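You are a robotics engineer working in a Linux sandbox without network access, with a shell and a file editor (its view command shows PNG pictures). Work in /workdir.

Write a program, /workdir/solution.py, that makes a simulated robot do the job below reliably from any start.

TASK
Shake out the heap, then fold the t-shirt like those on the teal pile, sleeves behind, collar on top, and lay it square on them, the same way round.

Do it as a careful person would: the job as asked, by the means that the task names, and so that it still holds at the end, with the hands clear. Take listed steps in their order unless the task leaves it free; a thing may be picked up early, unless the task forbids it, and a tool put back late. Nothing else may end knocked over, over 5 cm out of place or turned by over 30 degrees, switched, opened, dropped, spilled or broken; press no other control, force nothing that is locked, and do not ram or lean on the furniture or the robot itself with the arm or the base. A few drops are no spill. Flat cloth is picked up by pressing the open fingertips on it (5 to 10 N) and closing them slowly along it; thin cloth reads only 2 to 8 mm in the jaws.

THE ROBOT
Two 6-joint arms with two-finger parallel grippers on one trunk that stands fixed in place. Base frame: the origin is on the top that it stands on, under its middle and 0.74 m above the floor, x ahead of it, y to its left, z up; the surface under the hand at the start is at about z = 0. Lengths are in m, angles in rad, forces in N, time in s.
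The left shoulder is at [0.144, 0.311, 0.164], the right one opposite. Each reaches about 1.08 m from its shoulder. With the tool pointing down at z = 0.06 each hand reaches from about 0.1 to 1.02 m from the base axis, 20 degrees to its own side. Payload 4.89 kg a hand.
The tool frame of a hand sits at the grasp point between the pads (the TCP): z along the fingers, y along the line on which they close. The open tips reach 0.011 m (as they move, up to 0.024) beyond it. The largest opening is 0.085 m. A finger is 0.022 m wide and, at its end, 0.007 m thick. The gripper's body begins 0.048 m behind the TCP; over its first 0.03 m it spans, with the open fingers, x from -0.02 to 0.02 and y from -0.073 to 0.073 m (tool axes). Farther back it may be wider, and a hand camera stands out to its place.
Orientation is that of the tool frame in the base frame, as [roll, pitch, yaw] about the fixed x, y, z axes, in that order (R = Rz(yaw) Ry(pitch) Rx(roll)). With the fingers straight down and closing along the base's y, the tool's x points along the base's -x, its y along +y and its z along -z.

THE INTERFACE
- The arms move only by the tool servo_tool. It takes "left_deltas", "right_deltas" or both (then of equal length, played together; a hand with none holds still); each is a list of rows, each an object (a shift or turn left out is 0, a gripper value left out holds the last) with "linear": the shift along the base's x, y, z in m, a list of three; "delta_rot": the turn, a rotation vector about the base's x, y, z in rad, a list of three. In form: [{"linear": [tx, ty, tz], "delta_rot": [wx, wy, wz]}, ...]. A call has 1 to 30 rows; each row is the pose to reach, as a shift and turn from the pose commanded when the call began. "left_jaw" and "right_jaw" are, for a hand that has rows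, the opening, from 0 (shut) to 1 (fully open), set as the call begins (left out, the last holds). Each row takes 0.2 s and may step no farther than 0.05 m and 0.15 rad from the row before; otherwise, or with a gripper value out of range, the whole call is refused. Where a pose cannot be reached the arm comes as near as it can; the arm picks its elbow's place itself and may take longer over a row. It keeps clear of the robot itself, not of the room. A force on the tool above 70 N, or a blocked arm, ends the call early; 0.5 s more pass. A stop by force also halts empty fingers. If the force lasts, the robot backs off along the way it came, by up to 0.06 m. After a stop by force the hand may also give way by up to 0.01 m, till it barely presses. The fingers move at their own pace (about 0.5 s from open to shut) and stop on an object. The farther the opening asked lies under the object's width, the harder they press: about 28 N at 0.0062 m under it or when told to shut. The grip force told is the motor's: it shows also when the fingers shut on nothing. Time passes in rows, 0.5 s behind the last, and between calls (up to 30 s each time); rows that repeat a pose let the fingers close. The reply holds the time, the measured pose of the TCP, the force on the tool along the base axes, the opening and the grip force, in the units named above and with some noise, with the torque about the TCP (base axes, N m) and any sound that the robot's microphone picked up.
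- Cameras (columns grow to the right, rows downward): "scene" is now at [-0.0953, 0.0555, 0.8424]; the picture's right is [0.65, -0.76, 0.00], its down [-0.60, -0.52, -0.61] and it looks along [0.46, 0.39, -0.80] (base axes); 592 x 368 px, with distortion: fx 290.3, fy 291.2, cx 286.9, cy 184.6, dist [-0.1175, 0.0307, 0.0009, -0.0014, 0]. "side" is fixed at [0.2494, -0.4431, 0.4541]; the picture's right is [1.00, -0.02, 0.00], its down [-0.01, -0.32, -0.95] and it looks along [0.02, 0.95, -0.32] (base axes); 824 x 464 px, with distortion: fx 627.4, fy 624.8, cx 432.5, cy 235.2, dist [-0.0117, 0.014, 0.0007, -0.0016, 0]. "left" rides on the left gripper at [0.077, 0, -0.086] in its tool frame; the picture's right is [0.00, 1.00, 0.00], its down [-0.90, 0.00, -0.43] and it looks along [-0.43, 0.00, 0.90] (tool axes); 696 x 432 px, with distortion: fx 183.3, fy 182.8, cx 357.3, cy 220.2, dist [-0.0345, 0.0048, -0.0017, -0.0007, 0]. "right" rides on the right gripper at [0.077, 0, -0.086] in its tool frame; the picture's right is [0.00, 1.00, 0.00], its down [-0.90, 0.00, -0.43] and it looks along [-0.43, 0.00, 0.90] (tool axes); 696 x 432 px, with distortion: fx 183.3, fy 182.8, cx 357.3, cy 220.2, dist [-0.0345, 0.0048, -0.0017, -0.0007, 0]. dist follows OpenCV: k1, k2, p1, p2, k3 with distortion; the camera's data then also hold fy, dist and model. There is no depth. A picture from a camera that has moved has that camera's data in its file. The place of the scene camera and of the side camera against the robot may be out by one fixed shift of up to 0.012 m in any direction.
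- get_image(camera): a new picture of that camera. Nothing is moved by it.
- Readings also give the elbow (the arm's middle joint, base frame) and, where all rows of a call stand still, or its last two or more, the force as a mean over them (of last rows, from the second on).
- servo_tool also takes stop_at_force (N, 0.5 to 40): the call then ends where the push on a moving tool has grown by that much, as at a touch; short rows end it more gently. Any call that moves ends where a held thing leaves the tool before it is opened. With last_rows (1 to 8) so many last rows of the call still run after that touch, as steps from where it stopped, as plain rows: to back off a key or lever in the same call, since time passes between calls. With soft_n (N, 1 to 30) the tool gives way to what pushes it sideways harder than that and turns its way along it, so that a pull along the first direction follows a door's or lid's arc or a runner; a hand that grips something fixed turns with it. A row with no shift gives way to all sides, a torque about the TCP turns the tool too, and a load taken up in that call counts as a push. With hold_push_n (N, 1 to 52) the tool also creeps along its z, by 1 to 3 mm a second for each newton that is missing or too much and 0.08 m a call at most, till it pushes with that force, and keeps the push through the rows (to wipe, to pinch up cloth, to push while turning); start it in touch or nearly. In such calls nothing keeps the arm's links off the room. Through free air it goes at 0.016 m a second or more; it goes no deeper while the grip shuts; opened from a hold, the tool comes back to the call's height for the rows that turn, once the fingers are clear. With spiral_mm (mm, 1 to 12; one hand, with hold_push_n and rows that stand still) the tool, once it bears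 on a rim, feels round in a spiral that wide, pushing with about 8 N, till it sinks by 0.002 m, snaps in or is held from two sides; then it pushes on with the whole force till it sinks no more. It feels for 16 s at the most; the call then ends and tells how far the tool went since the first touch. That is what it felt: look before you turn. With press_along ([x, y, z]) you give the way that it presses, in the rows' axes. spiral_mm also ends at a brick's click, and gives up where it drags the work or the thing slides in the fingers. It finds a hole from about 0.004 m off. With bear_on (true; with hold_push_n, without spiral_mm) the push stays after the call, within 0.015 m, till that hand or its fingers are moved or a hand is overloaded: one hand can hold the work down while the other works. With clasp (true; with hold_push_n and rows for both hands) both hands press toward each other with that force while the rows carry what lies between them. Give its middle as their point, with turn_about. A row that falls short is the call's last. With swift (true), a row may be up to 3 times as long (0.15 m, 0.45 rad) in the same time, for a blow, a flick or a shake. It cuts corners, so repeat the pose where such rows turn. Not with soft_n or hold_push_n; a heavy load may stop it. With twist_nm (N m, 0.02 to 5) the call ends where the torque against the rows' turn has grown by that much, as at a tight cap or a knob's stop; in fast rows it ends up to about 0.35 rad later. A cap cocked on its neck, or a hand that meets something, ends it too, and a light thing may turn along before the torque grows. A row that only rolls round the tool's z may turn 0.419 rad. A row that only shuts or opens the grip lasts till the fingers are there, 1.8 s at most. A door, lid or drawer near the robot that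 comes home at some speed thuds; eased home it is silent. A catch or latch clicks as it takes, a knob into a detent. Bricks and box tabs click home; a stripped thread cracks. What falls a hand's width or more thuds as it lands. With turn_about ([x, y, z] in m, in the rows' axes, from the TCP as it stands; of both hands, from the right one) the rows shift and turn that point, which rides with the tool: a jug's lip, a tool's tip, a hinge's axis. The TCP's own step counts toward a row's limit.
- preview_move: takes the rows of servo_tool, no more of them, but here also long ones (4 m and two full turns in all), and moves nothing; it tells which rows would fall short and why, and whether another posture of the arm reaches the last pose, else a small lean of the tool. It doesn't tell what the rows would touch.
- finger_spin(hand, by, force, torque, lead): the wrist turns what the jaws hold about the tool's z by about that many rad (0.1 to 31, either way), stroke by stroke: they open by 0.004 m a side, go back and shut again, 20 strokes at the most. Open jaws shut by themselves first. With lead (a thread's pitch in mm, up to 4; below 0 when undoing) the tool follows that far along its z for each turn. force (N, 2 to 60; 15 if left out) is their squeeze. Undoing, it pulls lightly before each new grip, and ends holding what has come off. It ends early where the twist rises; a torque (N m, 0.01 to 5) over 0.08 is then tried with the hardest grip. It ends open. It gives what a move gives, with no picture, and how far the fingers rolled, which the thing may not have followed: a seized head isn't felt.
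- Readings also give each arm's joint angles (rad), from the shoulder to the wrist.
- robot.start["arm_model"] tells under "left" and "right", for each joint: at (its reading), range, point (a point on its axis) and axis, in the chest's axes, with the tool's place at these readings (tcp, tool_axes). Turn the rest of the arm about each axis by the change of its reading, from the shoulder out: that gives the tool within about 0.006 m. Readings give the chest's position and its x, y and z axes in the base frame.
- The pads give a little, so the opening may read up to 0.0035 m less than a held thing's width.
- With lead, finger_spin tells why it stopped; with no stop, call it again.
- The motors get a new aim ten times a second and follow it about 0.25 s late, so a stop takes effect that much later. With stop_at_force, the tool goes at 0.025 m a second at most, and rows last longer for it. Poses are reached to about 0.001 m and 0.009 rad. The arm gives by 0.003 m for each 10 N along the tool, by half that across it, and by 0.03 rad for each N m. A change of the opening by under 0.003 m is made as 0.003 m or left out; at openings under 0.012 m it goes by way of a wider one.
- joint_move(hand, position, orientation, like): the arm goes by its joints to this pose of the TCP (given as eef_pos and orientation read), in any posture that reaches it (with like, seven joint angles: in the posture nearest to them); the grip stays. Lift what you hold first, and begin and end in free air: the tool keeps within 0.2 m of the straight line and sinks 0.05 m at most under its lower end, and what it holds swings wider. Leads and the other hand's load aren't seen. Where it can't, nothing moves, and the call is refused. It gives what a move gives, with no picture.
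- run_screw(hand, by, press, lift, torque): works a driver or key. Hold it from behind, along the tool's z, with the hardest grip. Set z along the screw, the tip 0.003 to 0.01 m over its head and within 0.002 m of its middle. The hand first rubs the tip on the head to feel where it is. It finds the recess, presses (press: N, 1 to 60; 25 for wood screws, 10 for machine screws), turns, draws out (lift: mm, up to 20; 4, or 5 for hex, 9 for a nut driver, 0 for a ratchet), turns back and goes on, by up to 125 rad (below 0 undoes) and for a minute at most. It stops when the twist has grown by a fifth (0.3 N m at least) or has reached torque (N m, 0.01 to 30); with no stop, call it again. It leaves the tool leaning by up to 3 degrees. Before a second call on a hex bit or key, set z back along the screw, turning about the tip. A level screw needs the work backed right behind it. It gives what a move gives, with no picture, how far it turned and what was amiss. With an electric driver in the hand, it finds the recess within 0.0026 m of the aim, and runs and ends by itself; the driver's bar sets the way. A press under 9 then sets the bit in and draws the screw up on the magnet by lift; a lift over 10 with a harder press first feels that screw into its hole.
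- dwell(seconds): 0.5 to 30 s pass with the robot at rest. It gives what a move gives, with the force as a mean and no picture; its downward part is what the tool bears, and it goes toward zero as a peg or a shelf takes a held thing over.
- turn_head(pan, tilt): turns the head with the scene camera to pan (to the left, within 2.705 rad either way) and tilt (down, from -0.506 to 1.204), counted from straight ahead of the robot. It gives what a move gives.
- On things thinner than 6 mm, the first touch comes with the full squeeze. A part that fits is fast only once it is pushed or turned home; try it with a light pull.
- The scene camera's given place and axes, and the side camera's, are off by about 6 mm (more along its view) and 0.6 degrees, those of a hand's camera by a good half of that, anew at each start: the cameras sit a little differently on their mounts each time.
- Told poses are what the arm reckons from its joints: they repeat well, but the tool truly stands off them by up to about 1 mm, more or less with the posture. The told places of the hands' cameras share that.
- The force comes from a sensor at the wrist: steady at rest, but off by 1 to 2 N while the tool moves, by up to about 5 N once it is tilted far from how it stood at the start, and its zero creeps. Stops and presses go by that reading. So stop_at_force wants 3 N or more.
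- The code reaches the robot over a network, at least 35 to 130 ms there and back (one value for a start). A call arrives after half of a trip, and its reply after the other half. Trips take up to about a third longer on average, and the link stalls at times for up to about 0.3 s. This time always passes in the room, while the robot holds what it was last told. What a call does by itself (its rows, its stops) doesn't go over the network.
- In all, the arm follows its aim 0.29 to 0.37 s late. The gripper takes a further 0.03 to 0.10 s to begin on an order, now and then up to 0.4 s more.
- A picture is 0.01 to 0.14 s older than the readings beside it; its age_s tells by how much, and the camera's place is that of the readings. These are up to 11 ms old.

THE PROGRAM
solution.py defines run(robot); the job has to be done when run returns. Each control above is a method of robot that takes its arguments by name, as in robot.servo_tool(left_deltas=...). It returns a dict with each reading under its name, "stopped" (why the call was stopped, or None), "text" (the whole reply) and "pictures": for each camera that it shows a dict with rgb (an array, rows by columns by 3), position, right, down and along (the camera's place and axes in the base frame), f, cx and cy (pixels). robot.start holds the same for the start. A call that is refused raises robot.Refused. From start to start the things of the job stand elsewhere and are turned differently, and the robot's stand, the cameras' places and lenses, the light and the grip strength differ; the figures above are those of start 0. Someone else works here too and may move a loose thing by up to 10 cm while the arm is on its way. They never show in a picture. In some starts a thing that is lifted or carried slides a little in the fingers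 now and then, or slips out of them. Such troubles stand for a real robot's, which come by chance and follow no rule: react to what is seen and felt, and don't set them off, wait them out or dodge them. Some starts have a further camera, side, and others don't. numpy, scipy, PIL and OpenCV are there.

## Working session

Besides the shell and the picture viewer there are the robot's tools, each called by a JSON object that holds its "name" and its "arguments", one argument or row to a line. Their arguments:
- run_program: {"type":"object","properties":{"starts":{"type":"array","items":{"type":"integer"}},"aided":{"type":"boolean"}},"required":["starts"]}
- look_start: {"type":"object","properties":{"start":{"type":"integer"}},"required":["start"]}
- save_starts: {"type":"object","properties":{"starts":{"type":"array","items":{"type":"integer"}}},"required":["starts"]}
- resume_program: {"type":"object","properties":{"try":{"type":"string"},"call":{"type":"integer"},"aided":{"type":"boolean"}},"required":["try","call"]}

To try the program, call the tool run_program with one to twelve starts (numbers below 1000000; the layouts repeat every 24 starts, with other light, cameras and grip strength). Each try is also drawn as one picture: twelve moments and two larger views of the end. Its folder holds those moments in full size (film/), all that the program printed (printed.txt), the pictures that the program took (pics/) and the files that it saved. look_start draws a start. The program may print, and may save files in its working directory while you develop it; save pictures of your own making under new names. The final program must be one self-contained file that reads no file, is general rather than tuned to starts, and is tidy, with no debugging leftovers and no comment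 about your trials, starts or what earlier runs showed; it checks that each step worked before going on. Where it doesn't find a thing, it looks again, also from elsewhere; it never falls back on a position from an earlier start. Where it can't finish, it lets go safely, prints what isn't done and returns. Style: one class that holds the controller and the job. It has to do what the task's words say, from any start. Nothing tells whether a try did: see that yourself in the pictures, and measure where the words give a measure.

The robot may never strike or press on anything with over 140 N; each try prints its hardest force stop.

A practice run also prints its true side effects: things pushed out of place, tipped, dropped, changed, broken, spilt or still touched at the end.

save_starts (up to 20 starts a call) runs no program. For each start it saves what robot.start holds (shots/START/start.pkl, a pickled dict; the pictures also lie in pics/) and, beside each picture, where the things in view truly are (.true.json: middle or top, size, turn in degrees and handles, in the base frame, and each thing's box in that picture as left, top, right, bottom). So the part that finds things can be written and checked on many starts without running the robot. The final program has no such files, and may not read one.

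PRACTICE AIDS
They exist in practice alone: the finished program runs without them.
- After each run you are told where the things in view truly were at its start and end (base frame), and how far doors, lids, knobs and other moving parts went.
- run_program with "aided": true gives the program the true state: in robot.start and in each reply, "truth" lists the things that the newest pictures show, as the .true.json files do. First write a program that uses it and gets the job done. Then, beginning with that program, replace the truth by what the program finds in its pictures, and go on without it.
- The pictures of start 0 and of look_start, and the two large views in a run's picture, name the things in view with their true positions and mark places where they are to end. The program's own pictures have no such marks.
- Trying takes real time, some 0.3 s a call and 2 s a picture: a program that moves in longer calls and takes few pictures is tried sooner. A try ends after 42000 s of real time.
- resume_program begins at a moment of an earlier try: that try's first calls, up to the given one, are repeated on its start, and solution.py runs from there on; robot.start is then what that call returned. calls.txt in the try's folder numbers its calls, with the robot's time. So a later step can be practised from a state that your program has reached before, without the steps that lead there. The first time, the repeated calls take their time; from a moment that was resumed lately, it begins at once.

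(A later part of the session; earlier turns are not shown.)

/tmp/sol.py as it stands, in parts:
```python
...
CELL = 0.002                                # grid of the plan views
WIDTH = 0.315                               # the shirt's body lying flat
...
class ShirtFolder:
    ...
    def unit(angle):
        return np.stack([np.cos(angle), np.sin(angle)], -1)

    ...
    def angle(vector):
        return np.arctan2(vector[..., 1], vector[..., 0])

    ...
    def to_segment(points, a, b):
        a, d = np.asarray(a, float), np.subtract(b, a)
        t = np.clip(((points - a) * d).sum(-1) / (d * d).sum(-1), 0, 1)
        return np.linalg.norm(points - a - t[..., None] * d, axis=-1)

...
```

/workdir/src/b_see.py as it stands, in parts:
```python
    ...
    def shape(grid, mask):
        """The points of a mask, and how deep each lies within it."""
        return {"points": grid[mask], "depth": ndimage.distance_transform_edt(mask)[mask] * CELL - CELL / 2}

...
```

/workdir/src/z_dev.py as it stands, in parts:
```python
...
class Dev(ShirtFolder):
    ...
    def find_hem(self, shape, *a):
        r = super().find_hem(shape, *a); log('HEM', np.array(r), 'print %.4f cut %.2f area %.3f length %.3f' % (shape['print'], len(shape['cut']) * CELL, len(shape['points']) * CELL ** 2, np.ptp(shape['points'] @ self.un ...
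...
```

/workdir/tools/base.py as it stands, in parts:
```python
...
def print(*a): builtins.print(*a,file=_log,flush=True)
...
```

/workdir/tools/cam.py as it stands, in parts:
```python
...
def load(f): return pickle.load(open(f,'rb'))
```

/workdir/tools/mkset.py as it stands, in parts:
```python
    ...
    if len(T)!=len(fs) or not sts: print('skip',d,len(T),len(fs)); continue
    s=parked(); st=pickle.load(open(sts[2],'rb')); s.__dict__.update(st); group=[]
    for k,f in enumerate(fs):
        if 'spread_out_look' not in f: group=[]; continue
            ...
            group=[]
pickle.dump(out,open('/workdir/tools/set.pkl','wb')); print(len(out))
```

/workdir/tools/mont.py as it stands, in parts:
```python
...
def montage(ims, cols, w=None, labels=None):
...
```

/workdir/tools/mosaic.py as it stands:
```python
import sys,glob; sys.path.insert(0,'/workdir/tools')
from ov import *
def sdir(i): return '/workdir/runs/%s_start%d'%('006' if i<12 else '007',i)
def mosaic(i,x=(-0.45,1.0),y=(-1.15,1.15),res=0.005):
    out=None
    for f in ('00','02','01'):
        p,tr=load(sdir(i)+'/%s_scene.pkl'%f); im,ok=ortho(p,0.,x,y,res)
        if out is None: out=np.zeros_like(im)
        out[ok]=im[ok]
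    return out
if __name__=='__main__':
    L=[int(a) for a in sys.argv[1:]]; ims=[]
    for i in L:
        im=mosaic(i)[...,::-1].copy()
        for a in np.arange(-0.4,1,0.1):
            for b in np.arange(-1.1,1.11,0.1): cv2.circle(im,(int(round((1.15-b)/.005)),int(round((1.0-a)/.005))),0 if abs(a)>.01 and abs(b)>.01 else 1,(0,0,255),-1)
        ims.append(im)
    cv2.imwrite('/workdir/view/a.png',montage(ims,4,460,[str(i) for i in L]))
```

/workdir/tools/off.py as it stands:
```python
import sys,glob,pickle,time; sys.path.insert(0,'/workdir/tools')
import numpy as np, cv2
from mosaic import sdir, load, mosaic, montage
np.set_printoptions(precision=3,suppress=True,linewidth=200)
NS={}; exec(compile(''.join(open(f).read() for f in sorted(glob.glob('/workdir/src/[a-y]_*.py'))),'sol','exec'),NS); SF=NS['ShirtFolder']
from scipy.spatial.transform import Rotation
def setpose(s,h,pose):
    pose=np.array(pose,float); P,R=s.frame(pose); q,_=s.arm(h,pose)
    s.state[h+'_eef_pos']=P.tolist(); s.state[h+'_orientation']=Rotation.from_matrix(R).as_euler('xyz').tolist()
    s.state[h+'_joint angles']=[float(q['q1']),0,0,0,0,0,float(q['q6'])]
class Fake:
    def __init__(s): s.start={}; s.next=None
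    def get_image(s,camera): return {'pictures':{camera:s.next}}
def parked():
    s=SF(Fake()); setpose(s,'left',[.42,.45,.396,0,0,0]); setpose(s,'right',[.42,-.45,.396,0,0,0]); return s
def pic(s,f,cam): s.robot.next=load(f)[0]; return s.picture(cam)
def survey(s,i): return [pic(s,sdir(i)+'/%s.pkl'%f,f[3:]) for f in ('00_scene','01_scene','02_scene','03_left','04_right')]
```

View /workdir/view/a.png

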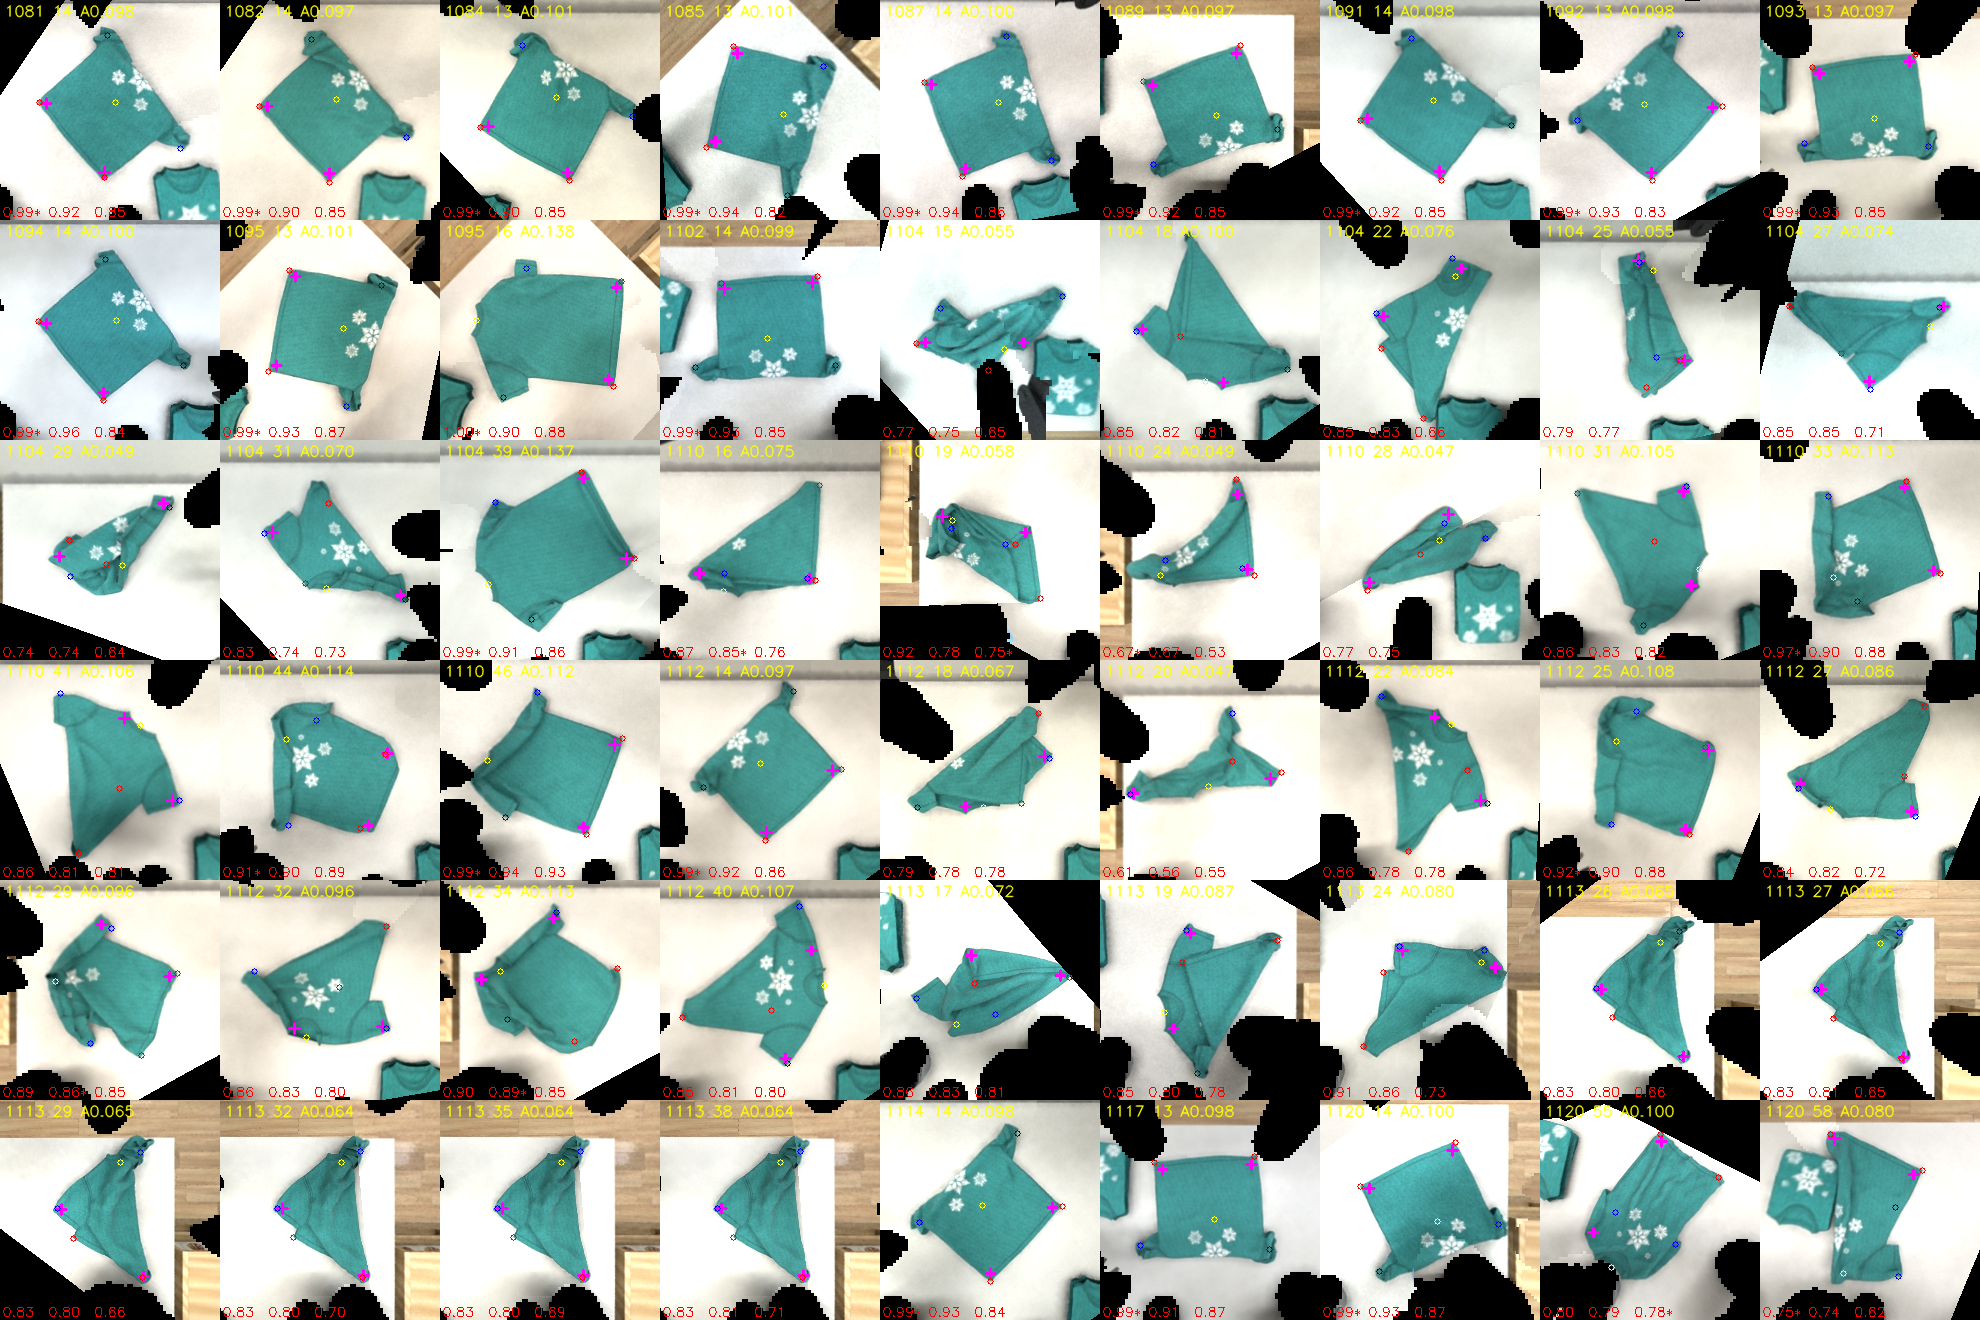

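View /workdir/view/b.png

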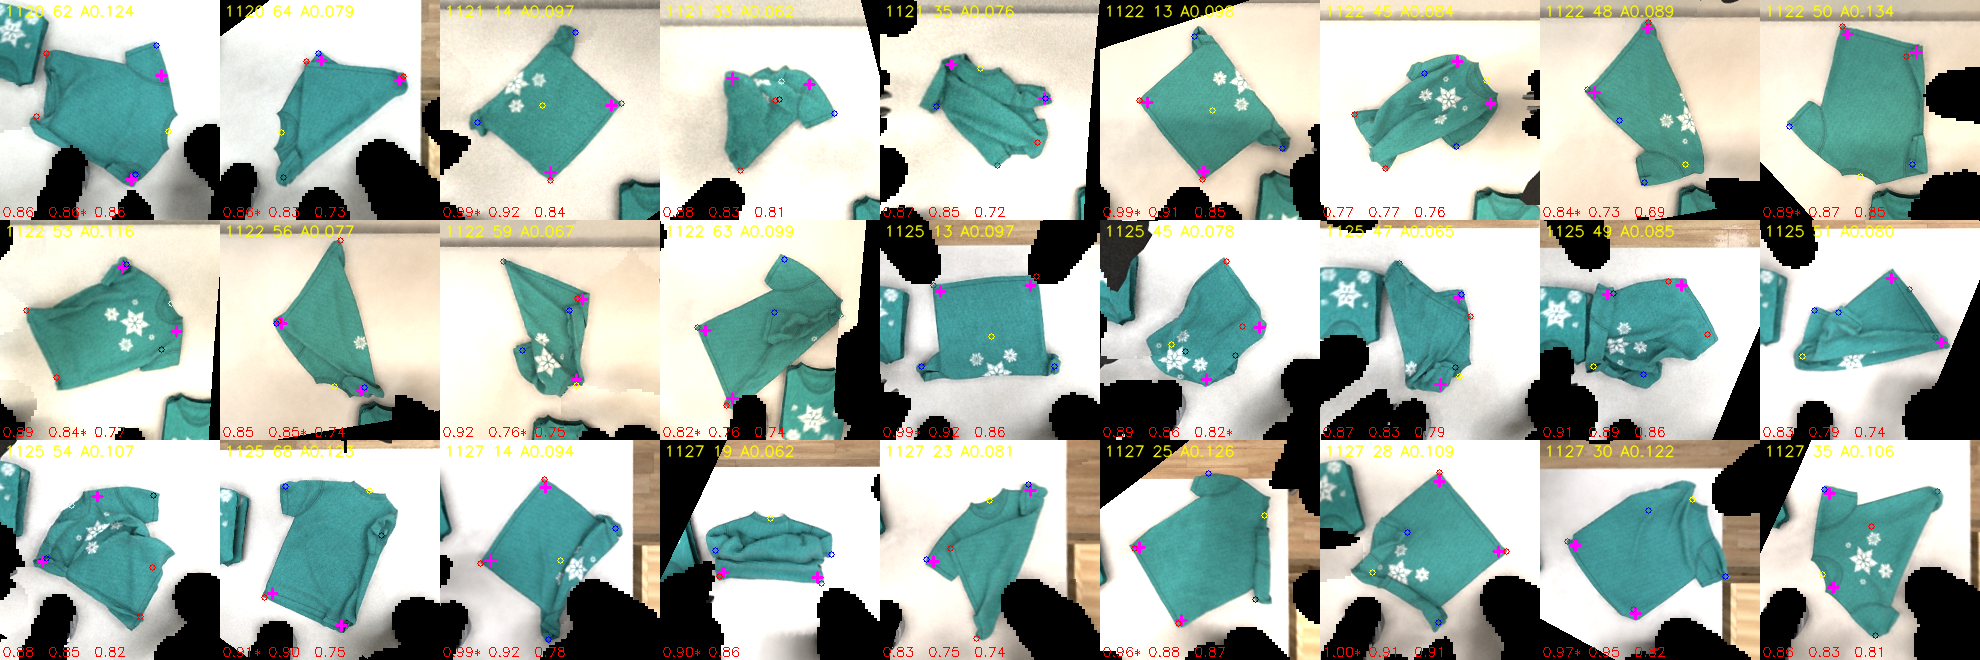

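```bash
cd /workdir && python3 - <<'E'
t=open('tools/mkset.py').read()
t=t.replace("group=[]\n    for k,f","group=[]; held=[]\n    for k,f").replace("c=c,im=","c=c,held=held,im=").replace("            group=[]\npickle","            group=[]; held=[q for j,q in p.get('marks',[]) if j]\npickle")
open('tools/mkset.py','w').write(t)
E
tools/py tools/mkset.py | tail -1
cat > tools/hs2.py <<'E'
from off import *
from scipy import ndimage, spatial
from collections import Counter
D=pickle.load(open('/workdir/tools/set.pkl','rb')); s=parked(); CELL=0.002; WIDTH=0.315
def find(self, shape, held, W, B):
        points, rim = shape["points"][shape["depth"] < 0.03], shape["points"][shape["depth"] < CELL]
        distance = np.linalg.norm(rim[:, None] - points, axis=-1)
        small, large = ((distance < r).sum(1) * CELL ** 2 / (np.pi * r * r) for r in (0.013, 0.026))
        blunt = np.maximum(large - 0.31, 0) + np.maximum(large - small + 0.02, 0)
        span = np.linalg.norm(rim[:, None] - rim, axis=-1)
        score = span - W * (blunt[:, None] + blunt)
        if len(held):
            again = np.linalg.norm(rim[:, None] - held, axis=-1).min(1) < 0.1
            score -= again[:, None] & again
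        if B:
            tip = (large < 0.37) & (large <= np.where(span < 0.03, large, 1).min(1))
            for i,j in zip(*np.nonzero(tip[:, None] & tip & (abs(span - 0.275) < 0.065))):
                off = np.linalg.norm(np.linspace(rim[i], rim[j], 12)[:, None] - rim, axis=-1).min(1).max()
                if off < 0.014: score[i,j] += B
        cuffs = []
        for k in np.unravel_index(score.argmax(), score.shape):
            heading = self.angle(rim[k] - points[distance[k] < 0.026].mean(0))
            cuffs.append((rim[k] - 0.024 * self.unit(heading), heading))
        return cuffs
def kind(e,pts):
    r=[]
    for p in pts:
        d=np.linalg.norm(e['corners']-p,axis=1); r.append(''.join('abAB'[k] for k in range(4) if d[k]<(0.05 if k<2 else 0.065)) or '-')
    return '|'.join(sorted(r))
ims=[];lab=[]; cnt=Counter()
W,B=map(float,sys.argv[1:3])
for e in D:
    sh=e['shape']; A=len(sh['points'])*CELL**2
    if not len(e['held']) or (e['name'][4:8]=='1113' and int(e['name'][-2:])>26): continue
    if 'k' not in e: e['k']=max(s.find_hem(sh,h)[1] for h in (0,2.1,4.2))
    if e['k']>0.95: continue
    im=e['im'].copy(); c=e['c']; R=.33; px=lambda q:(int((c[1]+R-q[1])*220/2/R),int((c[0]+R-q[0])*220/2/R))
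    pts=[p for p,_ in find(s,sh,np.array(e['held']),W,B)]; k=kind(e,pts); cnt[k]+=1
    for p in pts: cv2.drawMarker(im,px(p),(255,0,255),0,10,2)
    for p in e['held']: cv2.drawMarker(im,px(p),(0,0,0),1,8,1)
    for q,cc in zip(list(e['corners'])+[e['neck']],[(0,0,255)]*2+[(255,0,0)]*2+[(0,255,255)]): cv2.circle(im,px(q),3,cc,1)
    cv2.putText(im,k,(2,216),0,0.5,(0,0,255)); ims.append(im); lab.append(e['name'][4:]+' A%.3f'%A)
pickle.dump(D,open('/workdir/tools/set.pkl','wb'))
print(len(ims),cnt); print(D[2]['corners'])
cv2.imwrite('/workdir/view/a.png',montage(ims,9,220,lab))
E
tools/py tools/hs2.py 0.12 0; tools/py tools/hs2.py 0.5 0;  tools/py tools/hs2.py 0.5 0.3;  tools/py tools/hs2.py 0.12 0.3
```

```text
144
53 Counter({'A|B': 13, 'B|b': 12, 'A|a': 11, '-|a': 7, '-|bA': 2, '-|b': 2, '-|-': 1, '-|aA': 1, 'B|a': 1, 'B|aA': 1, '-|A': 1, 'AB|b': 1})
[[ 0.562 -0.084]
 [ 0.277 -0.174]
 [ 0.127  0.134]
 [ 0.537  0.236]]
53 Counter({'A|B': 14, 'A|a': 9, '-|a': 8, 'B|b': 8, '-|b': 3, '-|bA': 2, '-|aA': 2, '-|-': 1, 'A|b': 1, 'B|a': 1, 'B|aA': 1, '-|A': 1, 'AB|b': 1, '-|B': 1})
[[ 0.562 -0.084]
 [ 0.277 -0.174]
 [ 0.127  0.134]
 [ 0.537  0.236]]
53 Counter({'a|b': 8, 'A|B': 7, '-|A': 7, 'A|a': 6, '-|a': 6, '-|B': 4, '-|b': 4, 'B|b': 3, '-|bA': 2, '-|aA': 2, 'B|aA': 1, '-|-': 1, 'A|b': 1, 'a|bB': 1})
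[[ 0.562 -0.084]
 [ 0.277 -0.174]
 [ 0.127  0.134]
 [ 0.537  0.236]]
53 Counter({'a|b': 8, '-|A': 7, 'A|a': 6, 'A|B': 6, '-|a': 5, 'B|b': 5, '-|B': 4, '-|b': 4, '-|bA': 2, '-|aA': 2, 'B|aA': 1, '-|-': 1, 'A|b': 1, 'a|bB': 1})
[[ 0.562 -0.084]
 [ 0.277 -0.174]
 [ 0.127  0.134]
 [ 0.537  0.236]]
```

View /workdir/view/a.png

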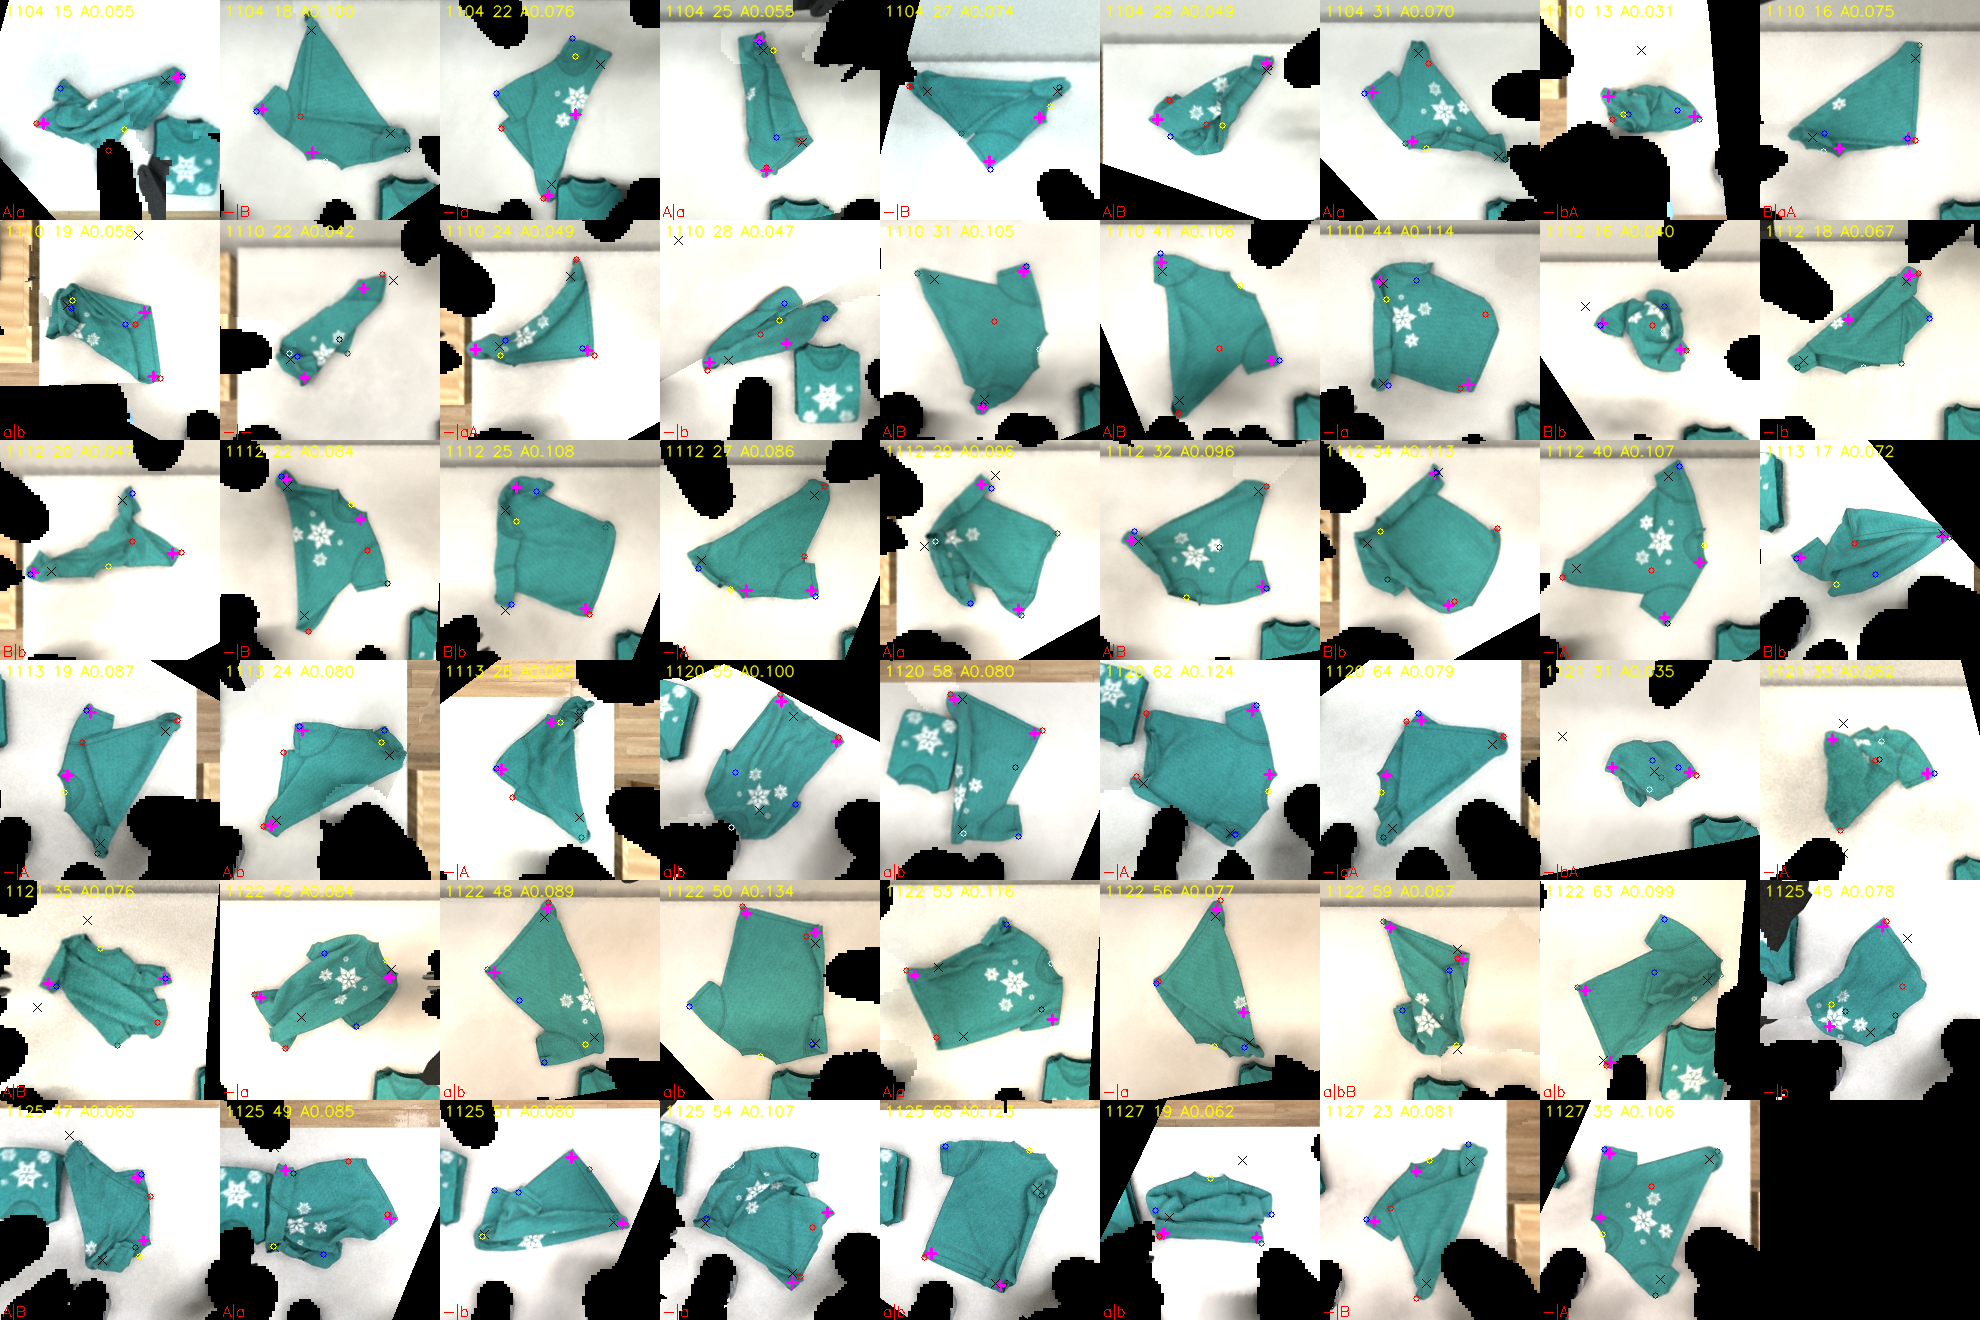

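```bash
cd /workdir && python3 - <<'E'
t=open('tools/hs2.py').read()
i=t.index('def find'); j=t.index('def kind')
t=t[:i]+'''def find(self, shape, held, W, B):
        points, rim = shape["points"][shape["depth"] < 0.05], shape["points"][shape["depth"] < CELL]
        distance, span = spatial.distance.cdist(rim, points), spatial.distance.cdist(rim, rim)
        small, large, wide = ((distance < r).sum(1) * CELL ** 2 / (np.pi * r * r) for r in (0.013, 0.026, 0.05))
        blunt = np.maximum(large - 0.31, 0) + np.maximum(large - small + 0.02, 0)
        again = (spatial.distance.cdist(rim, held) < 0.1).any(1)
        score = span - W * (blunt[:, None] + blunt) - (again[:, None] & again)
        tip = (wide < T) & (large <= np.where(span < 0.04, large, 1).min(1))
        for i,j in np.argwhere(tip[:, None] & tip & (span > 0.22) & (span < U)):
            score[i,j] += B * (spatial.distance.cdist(np.linspace(rim[i], rim[j], 12), rim).min(1).max() < O)
        cuffs = []
        for k in np.unravel_index(score.argmax(), score.shape):
            heading = self.angle(rim[k] - points[distance[k] < 0.026].mean(0))
            cuffs.append((rim[k] - 0.024 * self.unit(heading), heading))
        return cuffs
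'''+t[j:].replace("W,B=map(float,sys.argv[1:3])","W,B,T,U,O=map(float,sys.argv[1:6])").replace("; print(D[2]['corners'])","")
open('tools/hs2.py','w').write(t)
E
tools/py tools/hs2.py 0.12 0.35 0.31 0.34 0.014;tools/py tools/hs2.py 0.12 0.35 0.33 0.34 0.014; tools/py tools/hs2.py 0.12 0.35 0.35 0.34 0.02; tools/py tools/hs2.py 0.12 0.35 0.33 0.34 0.02
```

```text
53 Counter({'A|B': 12, 'B|b': 11, 'A|a': 7, '-|a': 7, 'a|b': 5, '-|b': 3, '-|bA': 2, '-|-': 1, '-|aA': 1, 'B|a': 1, 'B|aA': 1, '-|A': 1, 'a|bB': 1})
53 Counter({'A|B': 12, 'B|b': 9, 'A|a': 7, '-|a': 6, 'a|b': 5, '-|b': 3, '-|bA': 2, 'a|bB': 2, 'aA|b': 1, '-|-': 1, '-|aA': 1, 'A|b': 1, 'B|a': 1, 'B|aA': 1, '-|A': 1})
53 Counter({'A|B': 10, 'a|b': 9, 'B|b': 8, '-|a': 6, 'A|a': 3, '-|b': 3, '-|bA': 2, 'aA|b': 2, 'B|a': 2, 'A|b': 2, 'a|bB': 2, '-|-': 1, 'B|aA': 1, '-|A': 1, '-|B': 1})
53 Counter({'A|B': 12, 'B|b': 9, 'A|a': 7, '-|a': 6, 'a|b': 5, '-|b': 3, '-|bA': 2, 'aA|b': 2, 'a|bB': 2, '-|-': 1, 'A|b': 1, 'B|a': 1, 'B|aA': 1, '-|A': 1})
```

View /workdir/view/a.png

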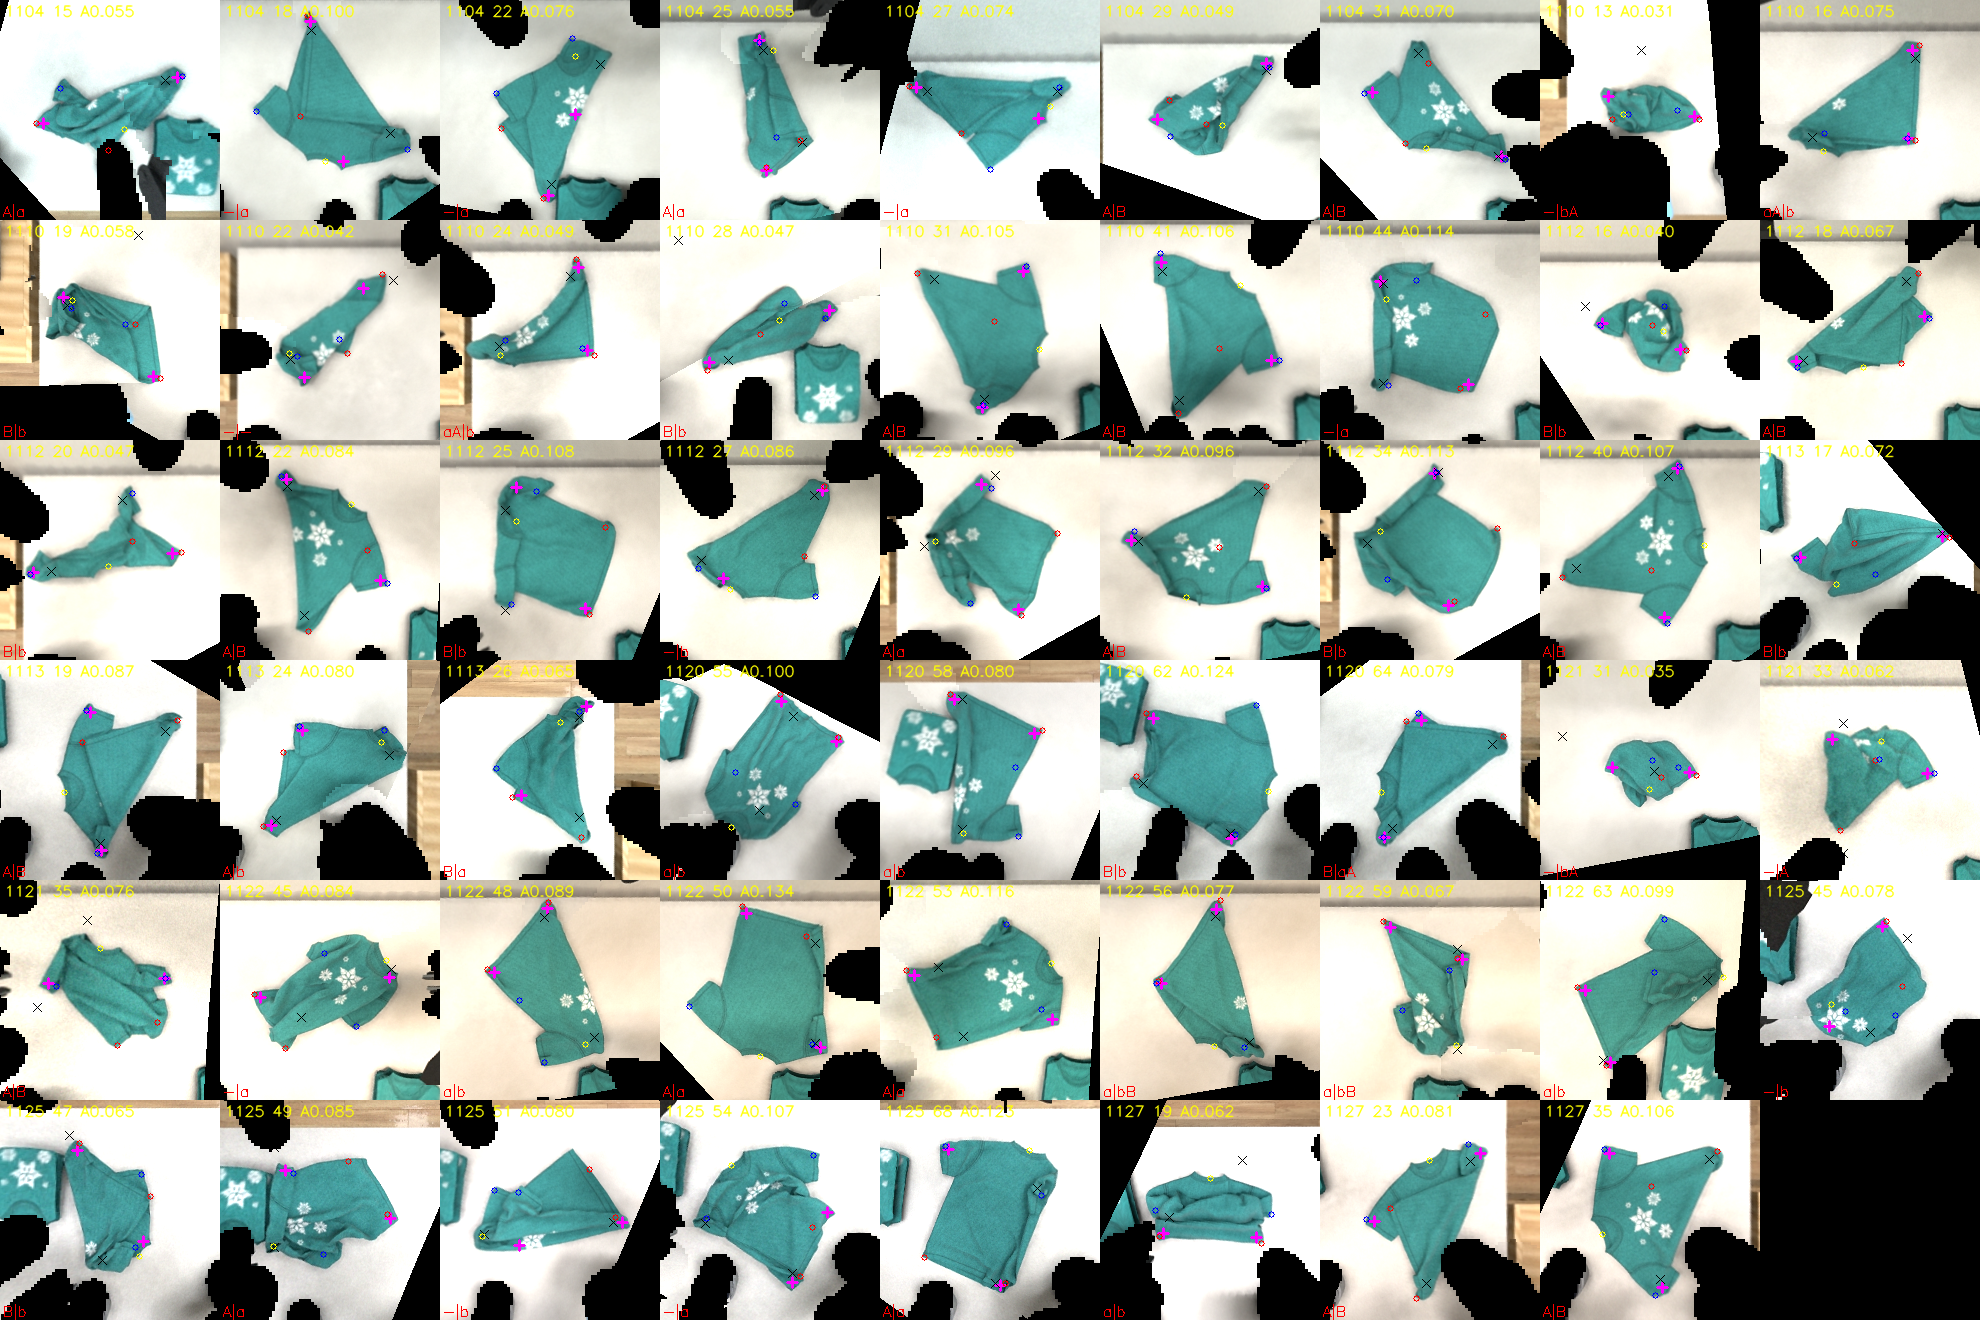

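```bash
cd /workdir && python3 - <<'E'
t=open('tools/hs2.py').read()
i=t.index('def find'); j=t.index('def kind')
t=t[:i]+'''def find(self, shape, held, W, B):
        points, rim = shape["points"][shape["depth"] < 0.05], shape["points"][shape["depth"] < CELL]
        distance, span = spatial.distance.cdist(rim, points), spatial.distance.cdist(rim, rim)
        small, large, wide = ((distance < r).sum(1) * CELL ** 2 / (np.pi * r * r) for r in (0.013, 0.026, 0.05))
        blunt = np.maximum(large - 0.31, 0) + np.maximum(large - small + 0.02, 0)
        free = np.minimum(self.to_segment(rim, *held), 0.2)
        score = span - W * (blunt[:, None] + blunt) + 1.5 * np.maximum(free[:, None], free)
        tip = (wide < T) & (large <= np.where(span < 0.04, large, 1).min(1))
        for i,j in np.argwhere(tip[:, None] & tip & (span > 0.22) & (span < U)):
            score[i,j] += B * (spatial.distance.cdist(np.linspace(rim[i], rim[j], 12), rim).min(1).max() < O)
        cuffs = []
        for k in np.unravel_index(score.argmax(), score.shape):
            heading = self.angle(rim[k] - points[distance[k] < 0.026].mean(0))
            cuffs.append((rim[k] - 0.024 * self.unit(heading), heading))
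        return cuffs
'''+t[j:]
open('tools/hs2.py','w').write(t)
E
tools/py tools/hs2.py 0.12 0 0.31 0.34 0.014;tools/py tools/hs2.py 0.12 0.35 0.36 0.33 0.014; tools/py tools/hs2.py 0.12 0.35 0.37 0.33 0.02; tools/py tools/hs2.py 0.12 0.35 0.35 0.33 0.02
```

```text
53 Counter({'A|B': 15, 'A|a': 10, 'B|b': 10, '-|a': 5, '-|b': 2, 'B|a': 2, '-|bA': 2, '-|aA': 2, 'A|b': 1, 'B|aA': 1, '-|A': 1, 'A|bB': 1, '-|-': 1})
53 Counter({'A|B': 12, 'a|b': 9, 'B|b': 7, 'A|a': 5, '-|a': 4, '-|A': 3, 'B|a': 2, '-|bA': 2, '-|b': 2, 'a|bB': 2, '-|B': 1, 'aA|b': 1, '-|aA': 1, 'A|b': 1, 'B|aA': 1})
53 Counter({'a|b': 10, 'B|b': 6, 'A|B': 6, '-|B': 5, '-|A': 4, '-|a': 4, 'A|a': 3, 'B|a': 3, '-|b': 3, '-|bA': 2, 'aA|b': 2, 'A|b': 2, 'a|bB': 2, '-|aA': 1})
53 Counter({'A|B': 12, 'a|b': 10, 'B|b': 8, '-|a': 4, 'A|a': 3, 'B|a': 3, '-|bA': 2, 'aA|b': 2, '-|b': 2, 'A|b': 2, 'a|bB': 2, 'B|aA': 1, '-|A': 1, '-|B': 1})
```

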